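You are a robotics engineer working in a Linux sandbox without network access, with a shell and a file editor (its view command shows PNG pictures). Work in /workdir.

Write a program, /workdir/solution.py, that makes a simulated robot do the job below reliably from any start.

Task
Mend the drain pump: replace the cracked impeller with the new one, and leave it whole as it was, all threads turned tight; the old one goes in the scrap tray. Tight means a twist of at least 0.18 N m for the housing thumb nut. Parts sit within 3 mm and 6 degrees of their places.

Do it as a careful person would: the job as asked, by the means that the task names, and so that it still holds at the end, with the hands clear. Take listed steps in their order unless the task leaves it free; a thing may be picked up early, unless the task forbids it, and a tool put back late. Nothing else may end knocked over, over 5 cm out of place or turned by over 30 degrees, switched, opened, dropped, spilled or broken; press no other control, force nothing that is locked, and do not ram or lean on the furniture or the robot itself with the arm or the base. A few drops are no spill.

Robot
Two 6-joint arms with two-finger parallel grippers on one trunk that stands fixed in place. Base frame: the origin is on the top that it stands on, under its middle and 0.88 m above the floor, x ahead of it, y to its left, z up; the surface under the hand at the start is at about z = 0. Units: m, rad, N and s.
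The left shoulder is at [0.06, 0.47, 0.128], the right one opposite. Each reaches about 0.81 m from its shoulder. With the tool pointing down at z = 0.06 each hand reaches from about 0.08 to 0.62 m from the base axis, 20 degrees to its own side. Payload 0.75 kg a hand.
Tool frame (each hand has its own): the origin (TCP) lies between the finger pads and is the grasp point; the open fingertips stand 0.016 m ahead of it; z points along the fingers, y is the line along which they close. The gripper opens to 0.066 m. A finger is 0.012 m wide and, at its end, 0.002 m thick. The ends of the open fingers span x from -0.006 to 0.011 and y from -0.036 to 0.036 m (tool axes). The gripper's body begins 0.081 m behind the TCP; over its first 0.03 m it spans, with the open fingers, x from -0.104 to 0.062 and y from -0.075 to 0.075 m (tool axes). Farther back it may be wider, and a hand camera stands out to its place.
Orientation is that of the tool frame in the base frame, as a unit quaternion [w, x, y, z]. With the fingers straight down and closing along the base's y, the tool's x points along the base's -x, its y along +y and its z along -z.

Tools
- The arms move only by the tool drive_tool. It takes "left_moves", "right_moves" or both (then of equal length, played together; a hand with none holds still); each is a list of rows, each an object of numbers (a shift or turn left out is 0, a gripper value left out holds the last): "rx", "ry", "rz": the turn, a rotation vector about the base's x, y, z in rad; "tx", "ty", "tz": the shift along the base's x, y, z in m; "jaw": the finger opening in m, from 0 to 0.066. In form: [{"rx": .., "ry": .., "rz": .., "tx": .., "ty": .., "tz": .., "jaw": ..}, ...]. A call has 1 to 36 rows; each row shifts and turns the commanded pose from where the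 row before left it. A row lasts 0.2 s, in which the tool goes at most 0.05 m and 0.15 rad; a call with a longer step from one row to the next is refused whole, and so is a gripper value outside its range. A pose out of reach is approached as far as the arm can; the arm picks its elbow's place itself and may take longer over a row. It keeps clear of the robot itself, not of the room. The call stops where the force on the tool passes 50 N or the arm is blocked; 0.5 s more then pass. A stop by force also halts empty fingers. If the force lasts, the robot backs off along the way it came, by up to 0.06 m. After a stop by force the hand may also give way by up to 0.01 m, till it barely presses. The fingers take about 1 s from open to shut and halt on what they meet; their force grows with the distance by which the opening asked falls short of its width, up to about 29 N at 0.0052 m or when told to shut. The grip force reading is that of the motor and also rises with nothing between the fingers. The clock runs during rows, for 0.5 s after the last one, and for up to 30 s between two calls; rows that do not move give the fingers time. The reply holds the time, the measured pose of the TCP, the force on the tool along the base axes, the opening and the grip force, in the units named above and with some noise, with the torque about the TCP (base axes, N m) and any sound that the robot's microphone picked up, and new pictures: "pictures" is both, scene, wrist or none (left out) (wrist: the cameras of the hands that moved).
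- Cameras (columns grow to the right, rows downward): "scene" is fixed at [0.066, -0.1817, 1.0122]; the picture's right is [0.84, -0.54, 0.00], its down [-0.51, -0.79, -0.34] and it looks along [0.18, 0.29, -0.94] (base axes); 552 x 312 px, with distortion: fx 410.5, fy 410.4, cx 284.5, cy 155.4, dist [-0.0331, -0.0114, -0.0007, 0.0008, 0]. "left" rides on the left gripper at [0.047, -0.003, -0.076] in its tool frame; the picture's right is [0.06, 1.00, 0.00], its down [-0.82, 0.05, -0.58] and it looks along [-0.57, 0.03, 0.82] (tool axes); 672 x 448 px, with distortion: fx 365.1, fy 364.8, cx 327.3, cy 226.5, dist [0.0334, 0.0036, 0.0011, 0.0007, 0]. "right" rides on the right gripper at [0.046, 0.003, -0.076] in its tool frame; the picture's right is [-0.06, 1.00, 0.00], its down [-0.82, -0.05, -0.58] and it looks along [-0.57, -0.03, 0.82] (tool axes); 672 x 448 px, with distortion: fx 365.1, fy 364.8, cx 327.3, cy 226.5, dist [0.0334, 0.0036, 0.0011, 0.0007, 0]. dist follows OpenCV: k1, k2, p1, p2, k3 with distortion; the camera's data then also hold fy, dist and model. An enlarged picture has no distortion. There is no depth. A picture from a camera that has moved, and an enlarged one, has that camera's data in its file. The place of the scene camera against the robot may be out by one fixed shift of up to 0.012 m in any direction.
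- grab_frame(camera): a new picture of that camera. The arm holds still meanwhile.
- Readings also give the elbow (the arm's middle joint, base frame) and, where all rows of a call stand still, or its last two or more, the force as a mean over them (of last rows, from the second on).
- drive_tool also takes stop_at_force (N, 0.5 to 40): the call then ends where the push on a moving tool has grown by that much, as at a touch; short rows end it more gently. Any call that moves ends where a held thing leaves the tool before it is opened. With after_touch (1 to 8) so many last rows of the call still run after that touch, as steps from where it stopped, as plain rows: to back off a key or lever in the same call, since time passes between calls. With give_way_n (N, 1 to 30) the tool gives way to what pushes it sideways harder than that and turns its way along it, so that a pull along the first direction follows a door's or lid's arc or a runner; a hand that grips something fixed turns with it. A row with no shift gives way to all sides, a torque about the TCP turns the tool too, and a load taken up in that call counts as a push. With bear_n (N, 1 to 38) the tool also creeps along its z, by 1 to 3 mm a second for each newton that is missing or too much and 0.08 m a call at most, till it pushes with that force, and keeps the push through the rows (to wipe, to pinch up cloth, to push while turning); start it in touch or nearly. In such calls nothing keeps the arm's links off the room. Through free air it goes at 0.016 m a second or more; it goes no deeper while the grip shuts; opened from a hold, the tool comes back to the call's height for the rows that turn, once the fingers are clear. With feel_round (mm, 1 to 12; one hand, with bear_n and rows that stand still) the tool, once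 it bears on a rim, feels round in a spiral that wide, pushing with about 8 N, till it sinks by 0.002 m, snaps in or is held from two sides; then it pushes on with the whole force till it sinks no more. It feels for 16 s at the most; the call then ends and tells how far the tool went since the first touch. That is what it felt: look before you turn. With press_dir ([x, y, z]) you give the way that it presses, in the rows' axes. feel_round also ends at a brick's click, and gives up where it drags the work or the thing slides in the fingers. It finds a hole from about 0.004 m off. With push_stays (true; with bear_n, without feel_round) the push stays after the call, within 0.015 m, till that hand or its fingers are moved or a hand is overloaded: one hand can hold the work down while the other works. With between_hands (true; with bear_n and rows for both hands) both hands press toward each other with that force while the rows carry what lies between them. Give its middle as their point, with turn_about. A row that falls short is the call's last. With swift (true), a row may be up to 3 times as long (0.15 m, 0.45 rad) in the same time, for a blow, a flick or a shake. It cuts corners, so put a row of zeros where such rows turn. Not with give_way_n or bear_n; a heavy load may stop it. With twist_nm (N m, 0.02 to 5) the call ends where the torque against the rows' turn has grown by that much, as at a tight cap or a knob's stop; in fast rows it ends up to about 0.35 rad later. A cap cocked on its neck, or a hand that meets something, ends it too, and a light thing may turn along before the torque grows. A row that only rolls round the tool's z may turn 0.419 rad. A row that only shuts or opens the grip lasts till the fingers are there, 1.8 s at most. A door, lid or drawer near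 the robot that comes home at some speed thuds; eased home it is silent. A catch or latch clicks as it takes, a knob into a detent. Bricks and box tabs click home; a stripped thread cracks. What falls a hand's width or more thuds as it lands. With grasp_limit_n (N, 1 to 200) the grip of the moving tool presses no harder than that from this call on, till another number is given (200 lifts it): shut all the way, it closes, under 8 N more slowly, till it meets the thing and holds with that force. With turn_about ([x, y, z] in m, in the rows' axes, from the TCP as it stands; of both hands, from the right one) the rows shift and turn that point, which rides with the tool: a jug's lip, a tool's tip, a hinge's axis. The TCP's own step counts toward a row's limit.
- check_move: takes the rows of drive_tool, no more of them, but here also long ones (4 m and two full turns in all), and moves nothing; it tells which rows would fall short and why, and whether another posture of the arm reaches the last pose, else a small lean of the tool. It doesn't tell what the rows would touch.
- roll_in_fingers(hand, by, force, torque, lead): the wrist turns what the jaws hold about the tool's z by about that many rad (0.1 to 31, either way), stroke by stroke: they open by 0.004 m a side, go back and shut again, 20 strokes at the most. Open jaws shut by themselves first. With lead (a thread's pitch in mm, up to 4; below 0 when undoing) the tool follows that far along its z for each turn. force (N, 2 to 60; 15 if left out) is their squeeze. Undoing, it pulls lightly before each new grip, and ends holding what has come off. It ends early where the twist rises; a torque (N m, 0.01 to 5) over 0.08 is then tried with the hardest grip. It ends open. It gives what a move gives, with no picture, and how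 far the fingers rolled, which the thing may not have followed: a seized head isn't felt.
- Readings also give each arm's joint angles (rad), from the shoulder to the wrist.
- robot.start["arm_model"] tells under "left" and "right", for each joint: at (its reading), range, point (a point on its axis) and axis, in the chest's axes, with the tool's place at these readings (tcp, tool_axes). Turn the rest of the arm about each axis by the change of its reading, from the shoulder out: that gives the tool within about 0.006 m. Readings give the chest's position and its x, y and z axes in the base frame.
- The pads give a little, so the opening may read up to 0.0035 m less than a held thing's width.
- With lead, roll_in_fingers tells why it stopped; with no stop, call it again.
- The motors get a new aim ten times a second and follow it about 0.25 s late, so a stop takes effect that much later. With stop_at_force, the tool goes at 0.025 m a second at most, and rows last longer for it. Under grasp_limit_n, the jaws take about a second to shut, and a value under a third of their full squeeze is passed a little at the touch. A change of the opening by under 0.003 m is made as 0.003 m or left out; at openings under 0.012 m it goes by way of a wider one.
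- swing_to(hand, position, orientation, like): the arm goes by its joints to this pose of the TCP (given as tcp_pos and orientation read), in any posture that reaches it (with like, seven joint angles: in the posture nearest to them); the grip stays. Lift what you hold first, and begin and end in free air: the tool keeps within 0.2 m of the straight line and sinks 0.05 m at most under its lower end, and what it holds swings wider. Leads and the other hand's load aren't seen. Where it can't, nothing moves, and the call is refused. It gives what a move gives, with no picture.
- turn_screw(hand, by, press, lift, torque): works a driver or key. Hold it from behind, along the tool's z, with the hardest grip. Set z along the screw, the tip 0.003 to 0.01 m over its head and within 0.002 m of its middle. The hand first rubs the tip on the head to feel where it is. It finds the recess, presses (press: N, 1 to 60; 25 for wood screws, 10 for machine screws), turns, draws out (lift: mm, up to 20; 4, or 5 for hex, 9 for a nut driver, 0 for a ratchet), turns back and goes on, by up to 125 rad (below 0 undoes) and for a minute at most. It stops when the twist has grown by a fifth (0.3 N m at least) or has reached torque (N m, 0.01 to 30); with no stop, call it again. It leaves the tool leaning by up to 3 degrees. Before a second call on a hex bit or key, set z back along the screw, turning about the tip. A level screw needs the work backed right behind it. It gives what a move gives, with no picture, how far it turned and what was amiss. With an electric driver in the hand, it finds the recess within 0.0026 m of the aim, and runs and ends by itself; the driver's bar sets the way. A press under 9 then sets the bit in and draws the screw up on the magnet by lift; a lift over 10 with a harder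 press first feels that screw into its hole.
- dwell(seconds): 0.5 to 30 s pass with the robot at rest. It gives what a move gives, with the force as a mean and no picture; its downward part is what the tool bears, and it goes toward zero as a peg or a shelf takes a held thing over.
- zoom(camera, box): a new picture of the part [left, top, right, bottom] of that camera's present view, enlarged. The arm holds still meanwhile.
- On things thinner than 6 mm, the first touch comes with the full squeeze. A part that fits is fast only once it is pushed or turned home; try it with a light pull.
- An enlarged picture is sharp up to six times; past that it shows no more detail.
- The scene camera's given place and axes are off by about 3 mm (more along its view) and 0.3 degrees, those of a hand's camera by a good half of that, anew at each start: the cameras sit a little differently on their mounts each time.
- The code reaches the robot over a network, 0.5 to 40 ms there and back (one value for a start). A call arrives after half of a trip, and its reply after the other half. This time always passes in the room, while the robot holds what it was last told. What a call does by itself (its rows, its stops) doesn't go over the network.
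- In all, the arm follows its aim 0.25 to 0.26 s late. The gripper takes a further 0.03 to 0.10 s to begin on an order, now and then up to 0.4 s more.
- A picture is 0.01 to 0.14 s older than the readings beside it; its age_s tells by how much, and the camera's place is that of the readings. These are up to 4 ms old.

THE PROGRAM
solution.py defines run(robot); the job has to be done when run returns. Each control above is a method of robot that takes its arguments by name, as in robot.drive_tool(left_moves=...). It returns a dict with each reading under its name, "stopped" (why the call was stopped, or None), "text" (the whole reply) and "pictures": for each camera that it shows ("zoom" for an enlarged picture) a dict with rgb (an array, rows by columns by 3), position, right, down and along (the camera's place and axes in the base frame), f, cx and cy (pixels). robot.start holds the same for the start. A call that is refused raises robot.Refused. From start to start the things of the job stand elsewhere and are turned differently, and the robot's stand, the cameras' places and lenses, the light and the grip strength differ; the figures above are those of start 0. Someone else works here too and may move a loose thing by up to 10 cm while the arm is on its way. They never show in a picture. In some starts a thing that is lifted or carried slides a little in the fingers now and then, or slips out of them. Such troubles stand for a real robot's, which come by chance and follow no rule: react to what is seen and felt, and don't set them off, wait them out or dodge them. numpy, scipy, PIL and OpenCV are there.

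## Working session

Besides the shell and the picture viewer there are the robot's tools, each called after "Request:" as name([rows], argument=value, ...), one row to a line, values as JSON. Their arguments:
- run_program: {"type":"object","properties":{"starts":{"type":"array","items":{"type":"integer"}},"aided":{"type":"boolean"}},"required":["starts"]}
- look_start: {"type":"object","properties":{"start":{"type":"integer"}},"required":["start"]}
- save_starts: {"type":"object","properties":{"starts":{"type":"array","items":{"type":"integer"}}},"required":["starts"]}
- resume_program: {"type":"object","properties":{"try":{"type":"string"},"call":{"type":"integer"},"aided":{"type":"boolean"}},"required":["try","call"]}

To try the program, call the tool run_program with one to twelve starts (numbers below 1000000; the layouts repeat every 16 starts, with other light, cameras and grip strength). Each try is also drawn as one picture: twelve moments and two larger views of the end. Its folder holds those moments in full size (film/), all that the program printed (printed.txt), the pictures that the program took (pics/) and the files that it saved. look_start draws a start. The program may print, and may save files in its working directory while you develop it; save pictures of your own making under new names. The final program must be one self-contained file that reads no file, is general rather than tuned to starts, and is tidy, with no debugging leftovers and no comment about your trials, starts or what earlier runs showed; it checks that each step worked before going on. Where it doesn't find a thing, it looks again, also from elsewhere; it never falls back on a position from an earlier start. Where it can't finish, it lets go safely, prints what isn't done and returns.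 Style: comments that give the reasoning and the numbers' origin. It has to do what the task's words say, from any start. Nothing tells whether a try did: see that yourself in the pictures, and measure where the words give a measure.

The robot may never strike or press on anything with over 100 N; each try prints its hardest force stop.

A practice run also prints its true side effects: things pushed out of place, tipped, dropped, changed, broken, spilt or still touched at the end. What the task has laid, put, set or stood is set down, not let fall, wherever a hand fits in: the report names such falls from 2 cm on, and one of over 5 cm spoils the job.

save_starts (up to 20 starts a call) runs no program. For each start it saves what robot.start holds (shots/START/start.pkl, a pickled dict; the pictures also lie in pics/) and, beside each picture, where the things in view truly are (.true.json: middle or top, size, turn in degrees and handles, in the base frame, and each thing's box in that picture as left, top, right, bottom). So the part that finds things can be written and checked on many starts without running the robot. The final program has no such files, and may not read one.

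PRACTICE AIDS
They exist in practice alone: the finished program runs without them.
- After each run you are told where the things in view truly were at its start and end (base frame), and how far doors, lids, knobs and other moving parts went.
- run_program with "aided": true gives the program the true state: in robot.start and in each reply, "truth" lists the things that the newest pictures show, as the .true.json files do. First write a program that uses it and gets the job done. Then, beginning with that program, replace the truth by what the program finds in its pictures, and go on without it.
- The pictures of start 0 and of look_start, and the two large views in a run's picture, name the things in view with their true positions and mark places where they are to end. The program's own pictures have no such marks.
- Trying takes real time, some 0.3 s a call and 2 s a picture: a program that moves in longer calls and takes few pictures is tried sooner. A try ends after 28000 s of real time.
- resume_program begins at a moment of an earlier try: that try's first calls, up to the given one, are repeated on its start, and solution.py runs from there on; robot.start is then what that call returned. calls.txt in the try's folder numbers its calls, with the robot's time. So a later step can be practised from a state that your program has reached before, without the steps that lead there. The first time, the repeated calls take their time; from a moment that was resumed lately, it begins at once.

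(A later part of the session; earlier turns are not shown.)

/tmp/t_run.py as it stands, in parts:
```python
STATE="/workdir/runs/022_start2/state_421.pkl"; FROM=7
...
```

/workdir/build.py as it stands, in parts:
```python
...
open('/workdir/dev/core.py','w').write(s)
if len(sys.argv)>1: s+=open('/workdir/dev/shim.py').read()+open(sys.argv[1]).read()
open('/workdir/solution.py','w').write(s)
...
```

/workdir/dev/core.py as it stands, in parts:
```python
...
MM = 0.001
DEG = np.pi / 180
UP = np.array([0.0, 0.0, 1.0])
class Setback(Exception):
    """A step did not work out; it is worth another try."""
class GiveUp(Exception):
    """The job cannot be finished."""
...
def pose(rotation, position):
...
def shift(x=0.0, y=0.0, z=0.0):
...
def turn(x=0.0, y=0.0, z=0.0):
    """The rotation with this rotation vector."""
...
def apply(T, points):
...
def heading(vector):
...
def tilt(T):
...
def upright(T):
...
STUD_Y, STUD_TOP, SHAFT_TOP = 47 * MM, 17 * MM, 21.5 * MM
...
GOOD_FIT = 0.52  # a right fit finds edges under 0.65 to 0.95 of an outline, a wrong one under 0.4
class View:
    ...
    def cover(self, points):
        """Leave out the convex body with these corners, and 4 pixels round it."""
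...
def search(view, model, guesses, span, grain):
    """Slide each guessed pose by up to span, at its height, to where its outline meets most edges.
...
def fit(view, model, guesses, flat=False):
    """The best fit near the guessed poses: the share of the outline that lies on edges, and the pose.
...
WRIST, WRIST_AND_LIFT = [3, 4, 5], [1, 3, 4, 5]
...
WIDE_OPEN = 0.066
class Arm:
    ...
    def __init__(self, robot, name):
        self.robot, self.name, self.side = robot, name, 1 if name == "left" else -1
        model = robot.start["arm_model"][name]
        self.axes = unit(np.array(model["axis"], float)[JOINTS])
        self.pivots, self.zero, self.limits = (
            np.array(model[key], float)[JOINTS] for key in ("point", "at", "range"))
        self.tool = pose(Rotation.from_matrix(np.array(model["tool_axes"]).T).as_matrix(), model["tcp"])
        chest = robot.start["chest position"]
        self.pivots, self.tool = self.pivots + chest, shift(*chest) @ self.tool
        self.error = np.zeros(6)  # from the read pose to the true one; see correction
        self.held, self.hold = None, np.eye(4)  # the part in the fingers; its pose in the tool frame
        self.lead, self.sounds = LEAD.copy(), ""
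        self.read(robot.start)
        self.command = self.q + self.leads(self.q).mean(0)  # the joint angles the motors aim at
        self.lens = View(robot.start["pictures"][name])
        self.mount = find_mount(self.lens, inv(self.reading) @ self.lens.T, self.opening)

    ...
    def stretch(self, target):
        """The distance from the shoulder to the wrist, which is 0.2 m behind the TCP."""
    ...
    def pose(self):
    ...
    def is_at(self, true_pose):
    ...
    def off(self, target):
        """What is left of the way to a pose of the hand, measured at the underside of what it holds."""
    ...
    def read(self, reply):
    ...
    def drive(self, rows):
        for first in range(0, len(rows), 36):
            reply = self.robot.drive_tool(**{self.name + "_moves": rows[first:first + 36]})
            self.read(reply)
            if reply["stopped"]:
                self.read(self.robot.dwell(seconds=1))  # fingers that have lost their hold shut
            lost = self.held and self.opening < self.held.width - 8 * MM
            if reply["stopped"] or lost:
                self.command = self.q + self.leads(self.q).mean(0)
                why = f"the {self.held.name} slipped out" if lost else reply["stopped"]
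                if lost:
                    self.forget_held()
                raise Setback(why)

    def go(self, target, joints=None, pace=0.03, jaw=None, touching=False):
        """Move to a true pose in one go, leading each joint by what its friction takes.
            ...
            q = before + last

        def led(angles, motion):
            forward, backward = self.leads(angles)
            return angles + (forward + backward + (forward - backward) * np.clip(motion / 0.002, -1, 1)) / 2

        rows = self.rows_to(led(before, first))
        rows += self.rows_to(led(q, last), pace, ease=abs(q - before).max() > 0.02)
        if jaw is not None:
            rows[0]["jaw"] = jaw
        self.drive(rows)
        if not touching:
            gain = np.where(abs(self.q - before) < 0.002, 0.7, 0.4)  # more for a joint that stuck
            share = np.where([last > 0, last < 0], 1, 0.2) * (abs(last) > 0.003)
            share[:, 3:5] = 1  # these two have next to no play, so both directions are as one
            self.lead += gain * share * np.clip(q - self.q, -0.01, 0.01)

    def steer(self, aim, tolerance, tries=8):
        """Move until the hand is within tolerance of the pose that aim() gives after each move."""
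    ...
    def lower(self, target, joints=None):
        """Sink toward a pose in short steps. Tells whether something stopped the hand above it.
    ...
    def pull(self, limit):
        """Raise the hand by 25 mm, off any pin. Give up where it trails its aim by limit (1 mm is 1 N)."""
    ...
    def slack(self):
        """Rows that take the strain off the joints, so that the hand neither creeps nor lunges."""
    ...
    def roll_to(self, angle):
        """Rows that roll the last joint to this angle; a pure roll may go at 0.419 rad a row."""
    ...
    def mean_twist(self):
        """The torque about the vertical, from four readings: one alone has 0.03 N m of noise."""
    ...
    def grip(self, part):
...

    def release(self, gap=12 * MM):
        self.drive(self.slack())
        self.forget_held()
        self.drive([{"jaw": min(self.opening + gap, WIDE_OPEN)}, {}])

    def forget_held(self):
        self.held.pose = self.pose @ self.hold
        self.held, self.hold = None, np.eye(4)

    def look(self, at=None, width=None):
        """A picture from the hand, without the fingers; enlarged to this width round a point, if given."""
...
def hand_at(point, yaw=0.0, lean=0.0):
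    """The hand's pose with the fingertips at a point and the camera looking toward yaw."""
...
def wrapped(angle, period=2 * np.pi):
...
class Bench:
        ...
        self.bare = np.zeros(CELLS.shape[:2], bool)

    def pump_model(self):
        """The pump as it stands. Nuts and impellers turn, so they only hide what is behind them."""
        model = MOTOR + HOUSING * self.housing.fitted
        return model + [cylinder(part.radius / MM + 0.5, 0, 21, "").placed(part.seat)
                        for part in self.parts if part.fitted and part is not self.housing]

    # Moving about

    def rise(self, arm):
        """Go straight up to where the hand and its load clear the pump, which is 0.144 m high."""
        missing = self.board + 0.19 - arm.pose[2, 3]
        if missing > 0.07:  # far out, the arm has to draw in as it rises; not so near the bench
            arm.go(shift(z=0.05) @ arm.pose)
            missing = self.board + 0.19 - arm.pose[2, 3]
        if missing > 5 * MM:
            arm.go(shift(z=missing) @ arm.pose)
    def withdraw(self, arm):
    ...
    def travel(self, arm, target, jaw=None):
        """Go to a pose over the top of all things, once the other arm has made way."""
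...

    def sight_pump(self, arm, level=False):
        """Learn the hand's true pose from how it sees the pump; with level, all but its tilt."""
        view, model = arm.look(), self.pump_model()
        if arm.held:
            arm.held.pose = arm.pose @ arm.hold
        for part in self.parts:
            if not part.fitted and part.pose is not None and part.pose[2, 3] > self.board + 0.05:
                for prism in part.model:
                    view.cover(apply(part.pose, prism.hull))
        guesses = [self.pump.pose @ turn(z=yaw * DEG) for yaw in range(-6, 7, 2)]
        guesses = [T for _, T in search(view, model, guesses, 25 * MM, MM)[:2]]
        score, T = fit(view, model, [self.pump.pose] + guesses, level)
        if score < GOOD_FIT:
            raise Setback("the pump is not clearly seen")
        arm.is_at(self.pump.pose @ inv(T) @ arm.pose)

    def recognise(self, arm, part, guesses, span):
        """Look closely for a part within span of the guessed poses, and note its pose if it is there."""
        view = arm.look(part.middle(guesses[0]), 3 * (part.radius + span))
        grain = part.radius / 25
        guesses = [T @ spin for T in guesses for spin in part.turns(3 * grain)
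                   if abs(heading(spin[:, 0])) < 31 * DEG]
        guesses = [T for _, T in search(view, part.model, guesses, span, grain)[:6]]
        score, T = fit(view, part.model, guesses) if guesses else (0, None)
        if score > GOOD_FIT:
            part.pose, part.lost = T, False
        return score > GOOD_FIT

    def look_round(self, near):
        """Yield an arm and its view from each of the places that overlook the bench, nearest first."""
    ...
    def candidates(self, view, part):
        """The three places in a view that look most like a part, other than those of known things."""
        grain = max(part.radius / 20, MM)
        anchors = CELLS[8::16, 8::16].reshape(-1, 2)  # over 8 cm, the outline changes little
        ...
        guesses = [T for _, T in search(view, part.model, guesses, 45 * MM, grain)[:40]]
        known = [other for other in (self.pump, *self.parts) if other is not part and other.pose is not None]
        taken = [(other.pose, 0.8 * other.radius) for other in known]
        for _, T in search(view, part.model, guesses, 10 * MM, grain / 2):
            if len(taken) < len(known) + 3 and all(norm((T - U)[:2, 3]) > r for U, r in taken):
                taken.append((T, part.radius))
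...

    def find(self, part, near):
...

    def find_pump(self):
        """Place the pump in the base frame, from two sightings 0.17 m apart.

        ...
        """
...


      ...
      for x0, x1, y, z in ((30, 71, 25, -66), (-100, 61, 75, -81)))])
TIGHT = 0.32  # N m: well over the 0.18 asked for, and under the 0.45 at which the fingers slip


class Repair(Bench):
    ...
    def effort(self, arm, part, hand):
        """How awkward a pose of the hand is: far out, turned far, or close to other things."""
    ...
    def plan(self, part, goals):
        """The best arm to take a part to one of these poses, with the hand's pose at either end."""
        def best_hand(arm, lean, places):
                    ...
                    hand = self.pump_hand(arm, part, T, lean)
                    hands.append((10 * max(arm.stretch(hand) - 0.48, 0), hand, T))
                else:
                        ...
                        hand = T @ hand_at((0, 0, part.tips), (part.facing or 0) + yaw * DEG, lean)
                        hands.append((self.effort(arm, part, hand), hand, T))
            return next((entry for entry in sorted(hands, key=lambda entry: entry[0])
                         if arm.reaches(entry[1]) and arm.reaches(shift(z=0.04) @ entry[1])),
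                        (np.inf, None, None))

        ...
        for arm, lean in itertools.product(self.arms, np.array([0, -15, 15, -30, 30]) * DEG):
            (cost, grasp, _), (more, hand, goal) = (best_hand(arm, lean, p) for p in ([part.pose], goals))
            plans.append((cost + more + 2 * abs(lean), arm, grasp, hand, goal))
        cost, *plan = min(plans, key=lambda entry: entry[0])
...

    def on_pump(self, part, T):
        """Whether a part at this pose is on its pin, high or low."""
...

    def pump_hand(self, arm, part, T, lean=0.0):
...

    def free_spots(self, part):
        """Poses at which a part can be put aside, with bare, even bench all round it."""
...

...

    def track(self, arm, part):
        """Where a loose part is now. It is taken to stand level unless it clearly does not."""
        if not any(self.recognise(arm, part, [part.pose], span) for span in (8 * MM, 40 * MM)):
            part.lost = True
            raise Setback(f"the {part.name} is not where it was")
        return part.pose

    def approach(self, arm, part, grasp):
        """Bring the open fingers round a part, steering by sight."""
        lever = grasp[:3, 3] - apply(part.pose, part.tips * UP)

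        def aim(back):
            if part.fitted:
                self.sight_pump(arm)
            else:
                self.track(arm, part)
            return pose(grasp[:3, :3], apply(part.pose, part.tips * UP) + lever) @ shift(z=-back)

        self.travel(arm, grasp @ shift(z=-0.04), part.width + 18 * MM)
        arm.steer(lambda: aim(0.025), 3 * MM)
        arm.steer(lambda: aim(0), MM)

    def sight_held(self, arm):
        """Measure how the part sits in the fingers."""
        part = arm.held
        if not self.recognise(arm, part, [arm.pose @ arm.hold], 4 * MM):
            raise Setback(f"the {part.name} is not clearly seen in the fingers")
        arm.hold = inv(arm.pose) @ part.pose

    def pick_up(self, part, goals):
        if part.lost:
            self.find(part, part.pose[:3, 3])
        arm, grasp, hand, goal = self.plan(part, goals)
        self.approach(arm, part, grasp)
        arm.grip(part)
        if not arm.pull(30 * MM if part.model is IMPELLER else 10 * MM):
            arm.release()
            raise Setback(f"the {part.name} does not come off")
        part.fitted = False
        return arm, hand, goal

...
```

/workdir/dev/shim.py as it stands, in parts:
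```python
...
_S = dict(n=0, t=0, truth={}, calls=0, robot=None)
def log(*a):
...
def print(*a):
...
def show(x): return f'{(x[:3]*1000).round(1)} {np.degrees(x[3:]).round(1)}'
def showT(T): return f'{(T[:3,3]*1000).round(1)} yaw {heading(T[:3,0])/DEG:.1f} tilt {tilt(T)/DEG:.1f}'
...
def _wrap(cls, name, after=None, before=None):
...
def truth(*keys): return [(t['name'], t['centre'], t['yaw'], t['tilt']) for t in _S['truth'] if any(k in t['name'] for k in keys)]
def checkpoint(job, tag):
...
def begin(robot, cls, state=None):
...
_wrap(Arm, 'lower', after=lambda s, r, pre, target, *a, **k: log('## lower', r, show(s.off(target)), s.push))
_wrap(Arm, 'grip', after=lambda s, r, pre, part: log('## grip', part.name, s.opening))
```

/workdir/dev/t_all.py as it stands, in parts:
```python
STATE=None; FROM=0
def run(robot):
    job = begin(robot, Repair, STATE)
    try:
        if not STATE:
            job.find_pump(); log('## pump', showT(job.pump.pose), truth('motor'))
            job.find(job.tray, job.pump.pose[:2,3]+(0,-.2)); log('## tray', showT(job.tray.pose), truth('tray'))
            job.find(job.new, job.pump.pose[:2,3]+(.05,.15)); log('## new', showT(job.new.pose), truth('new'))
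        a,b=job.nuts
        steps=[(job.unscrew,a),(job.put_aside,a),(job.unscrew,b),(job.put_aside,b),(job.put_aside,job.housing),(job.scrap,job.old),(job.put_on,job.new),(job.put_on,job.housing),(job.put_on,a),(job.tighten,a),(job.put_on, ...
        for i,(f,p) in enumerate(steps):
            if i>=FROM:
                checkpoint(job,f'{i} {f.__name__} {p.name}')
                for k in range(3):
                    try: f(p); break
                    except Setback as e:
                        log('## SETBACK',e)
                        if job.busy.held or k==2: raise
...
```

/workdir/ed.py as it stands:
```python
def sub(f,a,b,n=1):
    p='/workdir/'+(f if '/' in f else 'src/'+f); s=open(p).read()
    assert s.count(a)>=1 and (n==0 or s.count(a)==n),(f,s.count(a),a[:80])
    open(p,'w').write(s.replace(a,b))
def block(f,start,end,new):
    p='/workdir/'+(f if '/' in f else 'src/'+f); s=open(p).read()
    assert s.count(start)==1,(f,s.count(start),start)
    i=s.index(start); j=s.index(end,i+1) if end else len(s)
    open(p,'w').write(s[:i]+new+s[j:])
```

View /tmp/m.png

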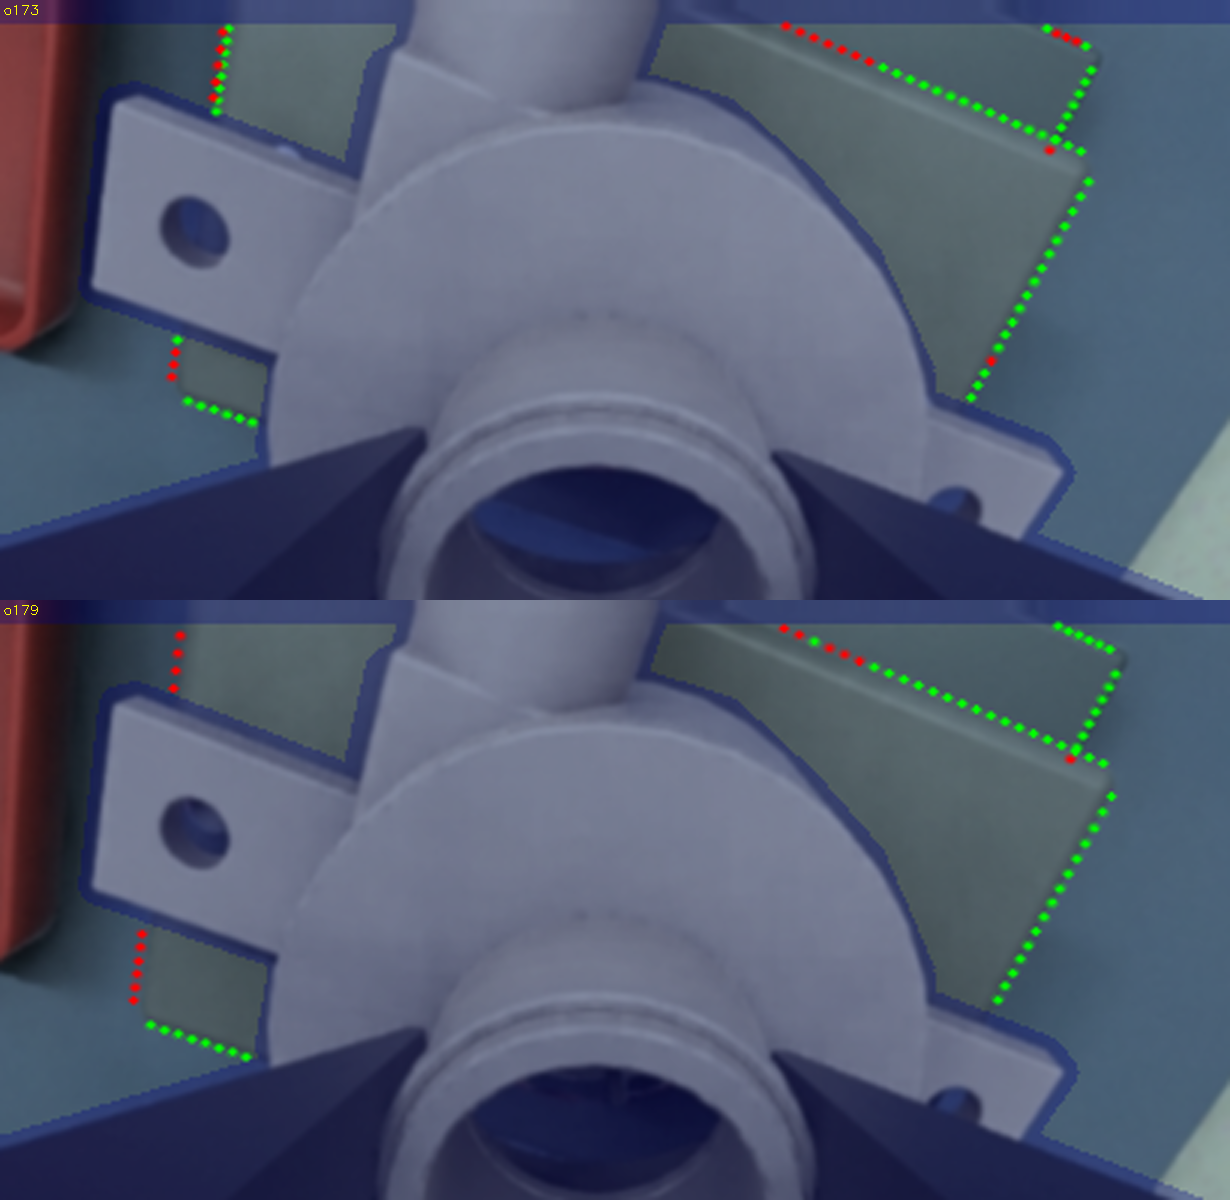

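```bash
cd /workdir && for r in runs/02[12]_start*; do echo $r; grep -A8 "grip cracked" $r/log.txt | cut -c1-130 | head -7; done; ls runs/022_start2 | grep -v "^v"; grep -B6 -A3 "snap" runs/022_start[127]/log.txt | cut -c1-150
```

```text
runs/021_start1
runs/021_start10
runs/021_start2
runs/021_start7
runs/022_start1
[309 673] ## grip cracked impeller 0.0117
[310 674]    go r  [0. 0. 6.] [0. 0. 0.] -> [-0.2 -1.1 -7.5] [-0.9  0.3 -0.2] F -3.6 w 0.0117 heard: pop
[311 676]    go r  [-0.2 -1.1 -1.5] [-0.9  0.3 -0.2] -> [-0.7 -2.1 -2.7] [-0.9  0.3 -0.2] F 0.6 w 0.0117 
[312 677]    go r  [-0.7 -2.1  3.3] [-0.9  0.3 -0.2] -> [-0.4 -1.4  0.3] [-0.5  0.2 -0.3] F -1.8 w 0.0117 
[313 678]    go r  [-0.4 -1.4  6.3] [-0.5  0.2 -0.3] -> [-1.4 -1.4  1.2] [-0.4  0.2  0. ] F -2.7 w 0.0117 
[314 680]    go r  [ 0.   0.  46.3] [0. 0. 0.] -> [-0.5 -1.7 -0.1] [-0.4  0.1 -0.1] F -4.6 w 0.0117 
[315 682]    go r  [   3.6 -162.1   -0.1] [ -0.6   0.6 -29.7] -> [ 1.1  0.7 -3.1] [-0.2  0.2 -0.2] F 0.7 w 0.0117 
runs/022_start10
[312 666] ## grip cracked impeller 0.0118
[313 667]    go r  [0. 0. 6.] [0. 0. 0.] -> [-0.1  1.3  5.2] [ 0.4 -0.1  0.1] F -14.6 w 0.0118 
[314 669]    go r  [-0.1  1.3 11.2] [ 0.4 -0.1  0.1] -> [ 0.  -0.2 -6.8] [-0.7  0.2 -0. ] F -3.7 w 0.0118 heard: pop
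[315 670]    go r  [ 0.  -0.2 -0.8] [-0.7  0.2 -0. ] -> [-0.4 -0.5 -1.3] [-0.3 -0.   0.3] F -2.5 w 0.0118 
[316 671]    go r  [-0.4 -0.5  4.7] [-0.3 -0.   0.3] -> [-0.  -0.8  0.6] [-0.2  0.1 -0.4] F -2.9 w 0.0118 
[317 672]    go r  [ 0.   0.  45.7] [0. 0. 0.] -> [ 0.1 -0.4 -1.1] [-0.4 -0.1  0.2] F -5.1 w 0.0118 
[318 675]    go r  [  23.2 -163.3   -1.1] [ -0.5  -0.9 -31.3] -> [ 1.2  0.6 -4.2] [-0.1 -0.1 -0. ] F 1.1 w 0.0118 
runs/022_start2
[344 715] ## grip cracked impeller 0.0115
[345 716]    go l  [0. 0. 6.] [0. 0. 0.] -> [ 0.1  0.6 -2. ] [0.1 0.1 0.2] F -5.1 w 0.0115 heard: pop
[346 718]    go l  [0.1 0.6 4. ] [0.1 0.1 0.2] -> [ 0.1  1.4 -2.4] [0.5 0.3 0.1] F -4.1 w 0.0115 
[347 719]    go l  [0.1 1.4 3.6] [0.5 0.3 0.1] -> [-0.9  1.1 -0.7] [0.4 0.1 0.1] F -2.1 w 0.0115 
[348 720]    go l  [-0.9  1.1  5.3] [0.4 0.1 0.1] -> [ 0.5  1.5 -5.2] [0.8 0.2 0.1] F -3.8 w 0.0115 
[349 722]    go l  [ 0.   0.  39.1] [0. 0. 0.] -> [-0.2  1.6 -3.7] [ 0.6  0.2 -0. ] F -3.9 w 0.0115 
[350 724]    go l  [  14.2 -156.5   -3.7] [ 1.5 -1.2 10.3] -> [1.1 0.9 0.2] [ 0.2 -0.1  0.3] F -4.2 w 0.0115 
runs/022_start7
[302 651] ## grip cracked impeller 0.0118
[303 652]    go r  [0. 0. 6.] [0. 0. 0.] -> [ 0.1 -0.2  1.3] [-0.1  0.1 -0. ] F -2.9 w 0.0118 heard: pop
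[304 653]    go r  [ 0.1 -0.2  7.3] [-0.1  0.1 -0. ] -> [ 0.3 -0.7  2.6] [-0.2 -0.   0. ] F -2.6 w 0.0118 
[305 655]    go r  [ 0.3 -0.7  8.6] [-0.2 -0.   0. ] -> [-0.  -1.1  1.4] [-0.3 -0.  -0.2] F -2.8 w 0.0118 
[306 657]    go r  [-0.  -1.1  7.4] [-0.3 -0.  -0.2] -> [ 0.  -1.2  0.3] [-0.2 -0.1  0.1] F -2.4 w 0.0118 
[307 658]    go r  [ 0.   0.  46.3] [0. 0. 0.] -> [-0.5 -0.4  0.6] [-0.3  0.2 -0.2] F -5.2 w 0.0118 
[308 660]    go r  [  16.3 -158.7    0.6] [ -0.    0.5 -29.7] -> [ 0.7  0.1 -0.8] [ 0.1 -0.  -0.1] F 1.2 w 0.0118 
calls.txt
film
film.png
log.txt
pics
printed.txt
solution.py
state_132.pkl
state_19.pkl
state_246.pkl
state_285.pkl
state_324.pkl
state_361.pkl
state_421.pkl
state_88.pkl
runs/022_start1/log.txt-[377 746]    go l [1, 3, 4, 5] [ 0.1 -0.3 -3. ] [-1.7  0.1 -0. ] -> [-0.1 -0.3 -2.5] [-1.7  0.  -0. ] F 3.2 w 0.0117 
runs/022_start1/log.txt-[378 747]    go l [1, 3, 4, 5] [-0.1 -0.3 -5. ] [-1.7  0.  -0. ] -> [ 0.2 -0.5 -0.3] [-2.2 -0.2  0. ] F 0.3 w 0.0117 
runs/022_start1/log.txt-[379 748]    go l [1, 3, 4, 5] [ 0.2 -0.5 -3. ] [-2.2 -0.2  0. ] -> [-0.1 -0.7 -2.5] [-2.2 -0.2  0. ] F 2.7 w 0.0117 
runs/022_start1/log.txt-[380 749]    go l [1, 3, 4, 5] [-0.1 -0.7 -5. ] [-2.2 -0.2  0. ] -> [ 0.1 -0.7 -3.1] [-2.4 -0.5  0. ] F 3.3 w 0.0117 
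runs/022_start1/log.txt-[381 750]    go l [1, 3, 4, 5] [ 0.1 -0.7 -3. ] [-2.4 -0.5  0. ] -> [-0.  -0.7 -2.1] [-2.6 -0.5  0. ] F 1.2 w 0.0117 
runs/022_start1/log.txt-[382 751]    go l [1, 3, 4, 5] [-0.  -0.7 -3. ] [-2.6 -0.5  0. ] -> [ 0.  -0.8 -3. ] [-2.5 -0.5  0. ] F 1.8 w 0.0117 
runs/022_start1/log.txt:[383 752]    go l [1, 3, 4, 5] [ 0.  -0.8 -5. ] [-2.5 -0.5  0. ] -> [-0.2 -0.7 -4.5] [-2.5 -0.5 -0.1] F 4.3 w 0.0117 heard: sn
runs/022_start1/log.txt-[383 752] ## lower True [-0.2 -0.7 -5.2] [-2.5 -0.5 -0.1] 4.3
runs/022_start1/log.txt-[384 754]    go l  [-0.2 -0.7 -9.2] [-2.5 -0.5 -0.1] -> [-0.3 -0.4 -8.4] [0.5 0.4 0.2] F 5.9 w 0.0117 
runs/022_start1/log.txt-[385 755]    go l  [ -0.3  -0.4 -12.4] [0.5 0.4 0.2] -> [ -0.4  -0.4 -12.3] [0.8 0.4 0. ] F 16.7 w 0.0117 
--
runs/022_start2/log.txt-[411 787]    go l [1, 3, 4, 5] [-0.3 -0.1 -3. ] [-2.3 -0.6 -0.1] -> [-0.5  0.3 -2.3] [-2.3 -0.6 -0.1] F 2.7 w 0.0115 
runs/022_start2/log.txt-[412 788]    go l [1, 3, 4, 5] [-0.5  0.3 -3. ] [-2.3 -0.6 -0.1] -> [-0.5  0.2 -3. ] [-2.4 -0.7 -0.1] F 4.0 w 0.0115 
runs/022_start2/log.txt-[413 789]    go l [1, 3, 4, 5] [-0.5  0.2 -5. ] [-2.4 -0.7 -0.1] -> [-0.4  0.2 -4.9] [-2.6 -0.9 -0. ] F 5.7 w 0.0115 
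runs/022_start2/log.txt-[413 789] ## lower True [-0.4  0.2 -6.6] [-2.6 -0.9 -0. ] 5.7
runs/022_start2/log.txt-[414 791]    go l  [ -0.4   0.2 -10.6] [-2.6 -0.9 -0. ] -> [-0.6  1.  -9.7] [0.9 0.3 0.1] F 7.8 w 0.0115 
runs/022_start2/log.txt-[415 792]    go l  [ -0.6   1.  -13.7] [0.9 0.3 0.1] -> [ -0.8   1.1 -13.5] [1.2 0.6 0.3] F 23.0 w 0.0115 
runs/022_start2/log.txt:[416 793]    go l  [ -0.8   1.1 -17.5] [1.2 0.6 0.3] -> [ -0.7   0.5 -16.6] [1.4 0.5 0.2] F 23.8 w 0.0115 heard: snap
runs/022_start2/log.txt-[419 797]    go l  [-0.8  9.4 28.5] [0. 0. 0.] -> [-1.5 -0.1 -2.7] [ 0.1 -0.1  0.1] F -3.7 w 0.0234 
runs/022_start2/log.txt-[420 797]   fit v164 pump 0.79 [232.2  85.8  86.6] yaw 0.3 tilt 1.0  0.1s
runs/022_start2/log.txt-[420 797]    err l [0.3 1.3 1.7] [ 2.  -2.5 -3. ]
--
runs/022_start7/log.txt-[372 729]    go l [1, 3, 4, 5] [ 0.3  0.3 -5. ] [-0.5 -0.5 -0. ] -> [ 0.2  0.4 -4.9] [-0.4 -0.4 -0. ] F 4.8 w 0.0114 
runs/022_start7/log.txt-[372 729] ## lower True [ 0.2  0.4 -6.5] [-0.4 -0.4 -0. ] 4.8
runs/022_start7/log.txt-[373 730]    go l  [  0.2   0.4 -10.5] [-0.4 -0.4 -0. ] -> [ -0.1   0.6 -10.2] [0.8 0.4 0.1] F 7.7 w 0.0114 
runs/022_start7/log.txt-[374 731]    go l  [ -0.1   0.6 -14.2] [0.8 0.4 0.1] -> [ -0.4   0.8 -14.1] [1.2 0.7 0.2] F 16.8 w 0.0114 
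runs/022_start7/log.txt-[375 733]    go l  [ -0.4   0.8 -18.1] [1.2 0.7 0.2] -> [ -0.5   0.8 -18. ] [1.3 0.7 0. ] F 16.5 w 0.0114 
runs/022_start7/log.txt-[376 734]    go l  [ -0.5   0.8 -22. ] [1.3 0.7 0. ] -> [ -0.6   1.1 -21.9] [1.8 0.8 0.3] F 21.4 w 0.0114 
runs/022_start7/log.txt:[377 735]    go l  [ -0.6   1.1 -25.9] [1.8 0.8 0.3] -> [ -0.6   1.4 -24.5] [2.1 1.  0. ] F 26.5 w 0.0114 heard: snap
runs/022_start7/log.txt-[380 739]    go l  [-1.7  8.6 28.7] [0. 0. 0.] -> [ 0.1  0.6 -3.6] [0.2 0.1 0.2] F -4.4 w 0.0236 
runs/022_start7/log.txt-[381 739]   fit v143 pump 0.78 [280.8  12.   96.2] yaw 1.9 tilt 0.4  0.1s
runs/022_start7/log.txt-[381 739]    err l [0.4 2.1 2.5] [ 1.  -2.3  1.4]
```

```bash
cd /workdir && grep -h -E "STOPPED|SETBACK|slipped" runs/*/log.txt | cut -c1-200 | head -20; nproc; free -g; du -sh runs; df -h . | tail -1
```

```text
[152 331] ## SETBACK the right thumb nut is not seen on the pump
[165 340] ## SETBACK the right thumb nut is not seen on the pump
[183 372] ## SETBACK the right thumb nut is not seen on the pump
[49 87] ## SETBACK the left thumb nut is not seen on the pump
[180 352] ## SETBACK the right thumb nut is not seen on the pump
[195 363] ## SETBACK the right thumb nut is not seen on the pump
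[206 370] ## SETBACK the right thumb nut is not seen on the pump
[29 51] ## SETBACK the left thumb nut is not seen on the pump
[47 83] ## SETBACK the left thumb nut is not seen on the pump
[64 95] ## SETBACK the left thumb nut is not seen on the pump
[36 56] ## SETBACK the left thumb nut is not seen on the pump
[53 68] ## SETBACK the left thumb nut is not seen on the pump
[73 102] ## SETBACK the left thumb nut is not seen on the pump
[178 472] ## SETBACK the right thumb nut does not come loose
[453 827] ## SETBACK the pump is not clearly seen
[493 867] ## SETBACK the pump is not clearly seen
[535 906] ## SETBACK the pump is not clearly seen
[335 700] ## SETBACK the new impeller is not where it was
[353 722] ## SETBACK the new impeller is not where it was
[371 744] ## SETBACK the new impeller is not where it was
2
               total        used        free      shared  buff/cache   available
Mem:               3           0           3           0           0           3
Swap:              0           0           0
1.7G	runs
/dev/vda        252G  3.3G   78G   4% /
```

```bash
cd /workdir && for r in runs/01[5-9]_* runs/02*; do echo $r $(stat -c %y $r/solution.py | cut -c12-19) $(ls -tr --full-time $r | awk 'NR==2{a=$7} {b=$7} END{print substr(a,1,8), substr(b,1,8)}') $(tail -1 $r/calls.txt | cut -c1-60) pics $(ls $r/pics/*.png | wc -l); done
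```

```text
runs/015_start0 03:35:29 00:00:00 03:43:57 333 552.7 s grab_frame pics 22
runs/016_start0 03:45:07 00:00:00 03:49:08 382 591.3 s drive_tool pics 32
runs/017_start0 03:50:52 00:00:00 03:54:31 457 664.9 s drive_tool pics 34
runs/018_start0 03:55:21 00:00:00 04:00:13 563 750.1 s drive_tool pics 55
runs/019_start0 04:00:50 00:00:00 04:03:59 555 748.0 s drive_tool pics 47
runs/020_start0 04:12:53 00:00:00 04:14:27 39 65.4 s zoom pics 22
runs/020_start10 04:12:53 00:00:00 04:15:03 60 88.8 s zoom pics 37
runs/020_start11 04:13:15 00:00:00 04:14:53 40 69.5 s zoom pics 21
runs/020_start14 04:12:52 00:00:00 04:14:35 42 79.4 s zoom pics 21
runs/020_start15 04:12:53 00:00:00 04:14:19 36 58.0 s zoom pics 21
runs/020_start3 04:13:14 00:00:00 04:14:54 40 72.2 s zoom pics 21
runs/020_start7 04:13:15 00:00:00 04:14:56 40 71.9 s zoom pics 21
runs/020_start9 04:13:15 00:00:00 04:14:57 43 69.1 s zoom pics 25
runs/021_start1 04:16:54 00:00:00 04:27:23 183 372.5 s zoom pics 92
runs/021_start10 04:16:54 00:00:00 04:26:46 206 371.0 s zoom pics 107
runs/021_start2 04:16:53 00:00:00 04:19:48 64 95.7 s zoom pics 40
runs/021_start7 04:16:54 00:00:00 04:19:58 73 102.3 s zoom pics 44
runs/022_start1 04:29:24 00:00:00 04:54:05 535 906.5 s grab_frame pics 184
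runs/022_start10 04:29:24 00:00:00 04:48:31 371 743.9 s zoom pics 155
runs/022_start2 04:29:24 00:00:00 04:51:30 443 826.0 s grab_frame pics 173
runs/022_start7 04:29:24 00:00:00 04:51:21 444 807.8 s grab_frame pics 163
runs/023_start2 04:56:25 00:00:00 05:16:56 481 852.5 s grab_frame pics 28
```

```bash
cd /workdir && python3 - <<'E'
from ed import *
# ---- arm
sub('d_arm.py','''        self.error = np.zeros(6)  # from the read pose to the true one; see correction
        self.held, self.hold = None, np.eye(4)  # the part in the fingers; its pose in the tool frame
''','''        self.error = np.zeros(6)  # from the read pose to the true one; see correction
        self.error_at_pump = self.error  # the last error measured on the closed pump
        self.held, self.hold = None, np.eye(4)  # the part in the fingers; its pose in the tool frame
        self.rest = None  # a pose of the hand in which that part can be set down
''')
sub('d_arm.py','''        if jaw is not None:
''','''        if jaw and not self.held:
''')
sub('d_arm.py','''                why = f"the {self.held.name} slipped out" if lost else reply["stopped"]
                if lost:
                    self.forget_held()
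''','''                why = f"the {self.held.name} slipped out" if lost else f"a stop ({reply['stopped']})"
                if lost:
                    self.held.lost = True
                    self.forget_held()
''')
block('d_arm.py','    def release(','    def forget_held','''    def release(self):
        self.drive(self.slack())
        if self.held:
            self.forget_held()
        self.drive([{"jaw": min(self.opening + 12 * MM, WIDE_OPEN)}, {}])

''')
# ---- bench
block('e_bench.py','    def sight_pump(','    def recognise','''    def sight_pump(self, arm):
        """Learn the hand's true pose from how it sees the pump.

        Past a held housing, only the plate's corners show. They tell neither height nor tilt.
        """
        view, model, flat = arm.look(), self.pump_model(), arm.held is self.housing
        for prism in arm.held.model if arm.held else []:
            view.cover(apply(arm.pose @ arm.hold, prism.hull))
        guesses = [self.pump.pose @ turn(z=yaw * DEG) for yaw in range(-6, 7, 2)]
        guesses = [T for _, T in search(view, model, guesses, (10 if flat else 25) * MM, MM)[:2]]
        score, T = fit(view, model, [self.pump.pose] + guesses, flat)
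        if score < GOOD_FIT:
            self.pump.lost = True
            raise Setback("the pump is not clearly seen")
        arm.is_at(self.pump.pose @ inv(T) @ arm.pose)
        if self.housing.fitted:
            arm.error_at_pump = arm.error

''')
sub('e_bench.py','''        guesses = [T for _, T in search(view, part.model, guesses, span, grain)[:6]]
        score, T = fit(view, part.model, guesses) if guesses else (0, None)
        if score > GOOD_FIT:
            part.pose, part.lost = T, False
        return score > GOOD_FIT
''','''        guesses = [T for _, T in search(view, part.model, guesses, span, grain)[:6]]
        score, T = fit(view, part.model, guesses) if guesses else (0, None)
        if score < GOOD_FIT or abs((T - guesses[0])[2, 3]) > 0.04:  # a likeness of another size
            return False
        part.pose, part.lost = T, False
        return True
''')
sub('e_bench.py','''        known = [other for other in (self.pump, *self.parts) if other is not part and other.pose is not None]
''','''        known = [other for other in (self.pump, *self.parts)
                 if other is not part and other.pose is not None and not other.fitted]
''')
sub('e_bench.py','''    def find_pump(self):''','''    def find_again(self, part):
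        """Find a thing that has been moved or dropped. A part may have stayed on its pin."""
        before, arm = part.pose, self.busy
        if part is self.pump:
            part.model = self.pump_model()
            self.find(part, before[:3, 3])
            part.pose = upright(part.pose)
            part.pose[2, 3] = before[2, 3]
            for other in self.parts:
                if other.fitted:
                    other.pose = part.pose @ inv(before) @ other.pose
            return
        seat = self.pump.pose @ part.seat
        if norm((before - seat)[:2, 3]) < 0.03:
            self.travel(arm, shift(z=0.05) @ self.pump_hand(arm, part, seat), WIDE_OPEN)
            self.recognise(arm, part, [shift(z=z * MM) @ seat for z in (0, 8, 16)], 15 * MM)
        part.fitted = not part.lost and self.on_pump(part, part.pose)
        if part.lost:
            self.find(part, before[:3, 3])

    def find_pump(self):''')
s=open('src/f_job.py').read()
i=s.index('    def on_pump(');j=s.index('    def free_spots')
moved=s[i:j]; open('src/f_job.py','w').write(s[:i]+s[j:])
sub('e_bench.py','    # Moving about\n',moved+'    # Moving about\n')
# ---- job
sub('f_job.py','''TIGHT = 0.32  # N m: well over the 0.18 asked for, and under the 0.45 at which the fingers slip
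''','''# A nut is turned up to TIGHT (N m). Slippery pads may not get that far; ENOUGH is the 0.18 asked
# for, with a margin of three times the error of its measurement.
TIGHT, ENOUGH = 0.30, 0.24
FREE = 4.5 * MM  # a nut that stands higher over its seat is off its thread, which ends at 5.9 mm
''')
sub('f_job.py','''                    hands.append((10 * max(arm.stretch(hand) - 0.48, 0), hand, T))''','''                    hands.append((10 * max(arm.stretch(hand) - 0.48, 0), hand))''')
sub('f_job.py','''hands.append((self.effort(arm, part, hand), hand, T))''','''hands.append((self.effort(arm, part, hand), hand))''')
sub('f_job.py','''(np.inf, None, None))''','''(np.inf, None))''')
sub('f_job.py','''(cost, grasp, _), (more, hand, goal) =''','''(cost, grasp), (more, hand) =''')
sub('f_job.py','''arm, grasp, hand, goal))''','''arm, grasp, hand))''')
block('f_job.py','    def track(',None,'''    def track(self, arm, part):
        """Measure where a loose part is now."""
        if not any(self.recognise(arm, part, [part.pose], span) for span in (8 * MM, 40 * MM)):
            part.lost = True
            raise Setback(f"the {part.name} is not where it was")

    def approach(self, arm, part, grasp):
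        """Bring the open fingers round a part, steering by sight."""
        lever = grasp[:3, 3] - apply(part.pose, part.tips * UP)

        def aim(back):
            if part.fitted:
                self.sight_pump(arm)
            else:
                self.track(arm, part)
            return pose(grasp[:3, :3], apply(part.pose, part.tips * UP) + lever) @ shift(z=-back)

        self.travel(arm, grasp @ shift(z=-0.04), part.width + 18 * MM)
        arm.steer(lambda: aim(0.025), 3 * MM)
        arm.steer(lambda: aim(0), MM)

    def sight_held(self, arm):
        """Measure how the part sits in the fingers; it may slide in them at any time."""
        part = arm.held
        if not any(self.recognise(arm, part, [arm.pose @ arm.hold], span) for span in (4 * MM, 15 * MM)):
            raise Setback(f"the {part.name} is not clearly seen in the fingers")
        arm.hold = inv(arm.pose) @ part.pose

    def pick_up(self, part, goals):
        """Lift a part that is to go to one of these poses. Returns the arm and the hand's pose there."""
        arm, grasp, hand = self.plan(part, goals)
        self.approach(arm, part, grasp)
        arm.grip(part)
        arm.rest = hand if part.fitted else arm.pose
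        if not arm.pull(30 * MM if part is self.old else 10 * MM):  # the impeller takes up to 20 N
            raise Setback(f"the {part.name} does not come off")
        part.fitted = False
        return arm, hand

    def set_down(self, arm):
        """Set the held part down by touch: it may meet the tray's floor, the board or the table."""
        self.travel(arm, shift(z=20 * MM) @ arm.rest)
        if not arm.lower(shift(z=-30 * MM) @ arm.rest):
            raise Setback(f"the {arm.held.name} meets no ground")
        arm.release()
        arm.go(arm.pose @ shift(z=-0.05))

    def let_go(self):
        """Empty the hand safely after a step has gone wrong."""
        if self.busy.held and not self.busy.held.fitted:
            self.set_down(self.busy)
        else:
            self.busy.release()

    # Turning the nuts

    def reach_nut(self, nut):
        """Bring the fingers of the nearer hand round a nut on its stud."""
        arm = min(self.arms, key=lambda arm: arm.stretch(self.pump_hand(arm, nut, nut.pose))
                  - 0.06 * arm.side * np.sign(nut.seat[1, 3]))
        self.approach(arm, nut, self.pump_hand(arm, nut, nut.pose))
        return arm

    def gap(self, arm, nut):
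        """Centre the hand on a nut's stud, and measure how high the nut stands over its seat."""
        def aim():  # at this height, the fingertips have hold of the knurl all along the thread
            self.sight_pump(arm)
            return self.pump.pose @ hand_at((0, nut.seat[1, 3], 15.5 * MM), nut.facing) @ shift(x=MM)

        arm.steer(aim, MM)
        self.track(arm, nut)
        seat = self.pump.pose @ nut.seat
        nut.pose = upright(pose(nut.pose[:3, :3], (*seat[:2, 3], nut.pose[2, 3])))
        return nut.pose[2, 3] - seat[2, 3]

    def spin(self, arm, nut, way, jaw):
        """Run a nut up (way 1) or down (-1) its thread as far as it goes, and return its gap then.

        The fingers can swing 21 degrees each way without touching the housing, so eight strokes
        make about 0.9 turns, or mm. Two such rounds without headway mark the end.
        """
        gaps = [self.gap(arm, nut)]
        swing = 21 * DEG * way * np.sign(arm.axes[5, 2])
        while len(gaps) < 3 or way * (gaps[-1] - gaps[-3]) > 0.5 * MM:
            if way < 0 and gaps[-1] < 0.4 * MM:
                break
            rows, middle = arm.slack(), arm.command[5]
            for _ in range(8):
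                rows += arm.roll_to(middle - swing) + [{"jaw": jaw}] + arm.roll_to(middle + swing)
                rows += [{}, {"jaw": nut.width + 8 * MM}]
            arm.drive(rows + arm.roll_to(middle))
            gaps.append(self.gap(arm, nut))
        return gaps[-1]

    def torque_stroke(self, arm, nut):
        """One firm stroke in small steps, up to TIGHT at most. Returns the torque that the nut took.

        The torque read is the motor's, so what a step takes with open fingers is subtracted.
        """
        way, middle = -np.sign(arm.axes[5, 2]) * DEG, arm.command[5]
        arm.drive(arm.roll_to(middle - 20 * way) + [{}] + arm.roll_to(middle - 16 * way) + [{}])
        idle = arm.mean_twist()
        arm.drive([{"jaw": nut.width - 5 * MM}])
        for angle in range(-12, 21, 4):
            arm.drive(arm.roll_to(middle + angle * way) + [{}])
            if arm.twist - idle > TIGHT:
                break
        torque = arm.mean_twist() - idle
        arm.drive(arm.slack() + [{"jaw": nut.width + 8 * MM}] + arm.roll_to(middle))
        return torque

    # The steps

    def survey(self, _):
        """See that all is at hand before anything is taken apart."""
        self.find_pump()
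        self.find(self.tray, apply(self.pump.pose, (0, -0.2, 0)))
        self.find(self.new, apply(self.pump.pose, (0.05, 0.15, 0)))

    def take_off(self, part):
        """Take a nut or the housing off the pump, and put it aside."""
        if not part.fitted:
            return
        if part in self.nuts and self.spin(self.reach_nut(part), part, 1, part.width - 5 * MM) < FREE:
            raise Setback(f"the {part.name} does not come loose")
        arm, _ = self.pick_up(part, self.free_spots(part))
        self.set_down(arm)
        self.track(arm, part)

    def scrap(self, part):
        """Lay a part in the middle of the tray."""
        tray = self.tray
        self.find(tray, tray.pose[:3, 3])
        place = upright(tray.pose) @ shift(z=4 * MM)
        arm, hand = self.pick_up(part, [place])
        self.travel(arm, hand @ shift(x=0.03, z=-0.1))  # from here, the tray's whole rim is in view
        if not self.recognise(arm, tray, [tray.pose], 0.02):
            self.find(tray, tray.pose[:3, 3])
        arm.rest = shift(*(tray.pose - place)[:2, 3]) @ hand
        self.set_down(arm)
        if not self.in_tray(arm, part):
            part.lost = True
            raise Setback(f"the {part.name} is not in the tray")

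    def in_tray(self, arm, part):
        return self.recognise(arm, part, [upright(self.tray.pose) @ shift(z=4 * MM)], 25 * MM)

    def keep_scrapped(self, part):
        """Make sure at the end that a scrapped part is still in the tray."""
        if not self.in_tray(self.find(self.tray, self.tray.pose[:3, 3]), part):
            self.find_again(part)
            self.scrap(part)

    def put_on(self, part):
        """Lower a part over its pin, or pins, until it is home or, if a nut, at its thread."""
        if part.fitted:
            return
        seat = self.pump.pose @ part.seat
        pin = (SHAFT_TOP if part is self.new else STUD_TOP) - part.seat[2, 3]
        arm, hand = self.pick_up(part, [seat])
        if part is self.housing:
            arm.error = arm.error_at_pump
        self.sight_held(arm)
        yaw = heading((inv(seat) @ hand @ arm.hold)[:, 0])
        seat = seat @ turn(z=yaw - wrapped(yaw, part.period))

        def over(height, x=0.0, y=0.0):
            return shift(x, y, height) @ seat @ inv(arm.hold)

        def aim(*place):
            self.sight_pump(arm)
            return over(*place)

        def height():
            self.sight_held(arm)
            return -arm.off(aim(0))[2]

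        self.travel(arm, over(pin + 25 * MM))
        arm.steer(lambda: aim(pin + 15 * MM), 3 * MM)
        self.sight_held(arm)
        arm.sounds = ""
        for x, y in SEEK:
            arm.steer(lambda: aim(pin + 4 * MM, x, y), 0.4 * MM)
            arm.lower(over(pin - 4 * MM, x, y), WRIST_AND_LIFT)
            if height() < pin - 2 * MM:
                break
            arm.go(over(pin + 5 * MM), touching=True)
        else:
            raise Setback(f"the {part.name} does not go on")
        arm.lower(over(-4 * MM))
        for depth in np.arange(8, 40, 4) * MM if part is self.new else []:
            if "snap" in arm.sounds or arm.push > 38:  # a push fit takes up to 28 N
                break
            arm.go(over(-depth), touching=True)
        arm.drive(arm.slack())
        # Short of snapping home, the impeller stands 2 mm high; the housing on its boss, 3.4 mm.
        gap = height()
        if gap > {self.new: 1.3 * MM, self.housing: 2.5 * MM}.get(part, pin - 2 * MM):
            raise Setback(f"the {part.name} stands {gap / MM:.1f} mm over its seat")
        arm.release()
        part.fitted, part.pose = True, shift(z=gap) @ seat
        arm.go(arm.pose @ shift(z=-0.03))

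    def fasten(self, nut):
        """Put a nut on its stud, run it down and turn it tight."""
        self.put_on(nut)
        arm = self.reach_nut(nut)
        gap = self.spin(arm, nut, -1, nut.width - 1.8 * MM)  # so light a grip slips before it can strip
        if gap > FREE:  # it has not caught the thread, and has to be set on anew
            self.take_off(nut)
        if gap > 1.5 * MM:
            raise Setback(f"the {nut.name} does not run down its thread")
        torques = [0.0]
        while min(torques[-2:]) < ENOUGH:  # the second stroke confirms the first, with a new grip
            if len(torques) > 20:
                raise Setback(f"the {nut.name} does not get tight")
            torques.append(self.torque_stroke(arm, nut))
            gap = self.gap(arm, nut)
        print(f"The {nut.name} is down to {gap / MM:.1f} mm and took {torques[-1]:.2f} N m.")

    def attempt(self, step, part):
        """Do a step. After a setback, empty the hand, find what has gone astray, and start it over."""
        trouble = None
        for _ in range(6):
            try:
                if trouble:
                    self.let_go()
                for thing in (self.pump, part):
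                    if thing.lost:
                        self.find_again(thing)
                return step(part)
            except Setback as setback:
                trouble = str(setback)
                print(f"Setback: {trouble}.")
        raise GiveUp(trouble)

    def steps(self):
        """The job, as a list of what to do to which part, and how to say so."""
        return [(self.survey, self.pump, "look over"),
                *((self.take_off, part, "take off") for part in (*self.nuts, self.housing)),
                (self.scrap, self.old, "scrap"),
                *((self.put_on, part, "put on") for part in (self.new, self.housing)),
                *((self.fasten, nut, "fasten") for nut in self.nuts),
                (self.keep_scrapped, self.old, "check the tray for")]

    def stand_clear(self, _):
        self.let_go()
        self.withdraw(self.busy)


def run(robot):
    job = Repair(robot)
    to_do = job.steps()
    try:
        while to_do:
            job.attempt(*to_do[0][:2])
            to_do.pop(0)
        print("The pump is mended.")
    except (GiveUp, robot.Refused) as why:
        print(f"Given up: {why}. Not done:", "; ".join(f"{verb} the {part.name}" for _, part, verb in to_do))
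    for _ in range(3):
        try:
            job.let_go()
            return job.withdraw(job.busy)
        except (Setback, robot.Refused) as why:
            print(f"The hand is not yet clear: {why}.")
''')
sub('f_job.py','''
    def stand_clear(self, _):
        self.let_go()
        self.withdraw(self.busy)
''','')
sub('dev/shim.py',"_wrap(Arm, 'grip'","""_wrap(Repair, 'torque_stroke', before=lambda s, *a: _S.update(tw=[]), after=lambda s, r, pre, arm, part: log('## torque', round(r, 2), _S.pop('tw')))
_wrap(Arm, 'read', after=lambda s, *a: _S['tw'].append((s.twist, round(float((s.command[5] - s.q[5]) / DEG), 1))) if 'tw' in _S else None)
_wrap(Arm, 'grip'""")
open('dev/t_all.py','w').write('''STATE=None; FROM=0
_Repair = Repair
_steps = Repair.steps
Repair.steps = lambda s: _steps(s)[FROM:]
def _before(s, step, part):
    checkpoint(s, f'{[(a, b) for a, b, _ in _steps(s)].index((step, part))} {step.__name__} {part.name}')
_wrap(Repair, 'attempt', before=_before)
_wrap(Repair, 'find', after=lambda s, r, pre, part, *a, **k: log('## found', part.name, showT(part.pose), truth(part.name[-7:])))
_run = run
def run(robot):
    global Repair
    job = begin(robot, _Repair, STATE)
    #PATCH
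    Repair = lambda r: job
    try: _run(robot)
    except Exception: print(traceback.format_exc())
''')
E
cat > go.py <<'E'
# usage: go.py run_dir step [new_step [patch]] -> builds solution.py to resume at that checkpoint
import sys,re,subprocess
s=open('/workdir/dev/t_all.py').read()
if len(sys.argv)>1:
    run,step=sys.argv[1:3]
    n=re.findall(r'\[(\d+) \d+\] ## CHECKPOINT %s '%step,open(f'/workdir/runs/{run}/log.txt').read())[0]
    s=s.replace('STATE=None; FROM=0',f'STATE="/workdir/runs/{run}/state_{n}.pkl"; FROM={sys.argv[3] if len(sys.argv)>3 else step}'); print('call',n)
    if len(sys.argv)>4: s=s.replace('#PATCH',sys.argv[4])
open('/tmp/t_run.py','w').write(s); subprocess.run(['python3','/workdir/build.py','/tmp/t_run.py'])
E
python3 go.py 022_start2 7 6 "job.left.error_at_pump=np.r_[np.array([1.3,.2,-.7])*MM,np.array([1,-2,-3.3])*DEG]"; python3 -m pyflakes dev/core.py 2>&1 | head
```

```text
1381 lines
call 421
python3.13: No module named pyflakes
```

```bash
cd /workdir && python3 - <<'E'
from ed import *
sub('f_job.py','''which ends at 5.9 mm
''','''which ends at 5.9 mm
# Where to try a part on its pin: twice as seen, then in rings as wide apart as its play allows.
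SEEK = [(radius * MM * np.cos(angle), radius * MM * np.sin(angle))
        for radius, count in ((0, 2), (1.1, 6), (2.2, 10)) for angle in np.arange(count) * 2 * np.pi / count]
''')
sub('e_bench.py','''        before, arm = part.pose, self.busy
''','''        before, arm, part.lost = part.pose, self.busy, True
''')
sub('e_bench.py','''                if other.fitted:
''','''                if other.fitted and other.pose is not None:
''')
block('f_job.py','        arm.rest = hand if part.fitted','    # Turning the nuts','''        arm.rest = arm.pose
        if not arm.pull(30 * MM if part is self.old else 10 * MM):  # the impeller takes up to 20 N
            raise Setback(f"the {part.name} does not come off")
        if part is self.old and part.fitted:  # the motor stands loose, so see that it has stayed
            error = arm.error
            self.sight_pump(arm)
            if arm.off(arm.rest)[2] > -12 * MM:
                arm.error = error
                raise Setback(f"the motor rises with the {part.name}")
        if part.fitted:
            part.fitted, arm.rest = False, hand
        return arm, hand

    def set_down(self, arm):
        """Set the held part down by touch: it may meet the tray's floor, the board or the table."""
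        if norm(arm.off(arm.rest)[:3]) > 20 * MM:
            self.travel(arm, shift(z=20 * MM) @ arm.rest)
        if not arm.lower(shift(z=-30 * MM) @ arm.rest):
            raise Setback(f"the {arm.held.name} meets no ground")
        arm.release()
        arm.go(arm.pose @ shift(z=-0.05))

    def let_go(self):
        """Empty the hand safely after a step has gone wrong."""
        if self.busy.held:
            self.set_down(self.busy)
        else:
            self.busy.release()

''')
E
python3 go.py 022_start2 7 6 "job.left.error_at_pump=np.r_[np.array([1.3,.2,-.7])*MM,np.array([1,-2,-3.3])*DEG]"
```

```text
1392 lines
call 421
```

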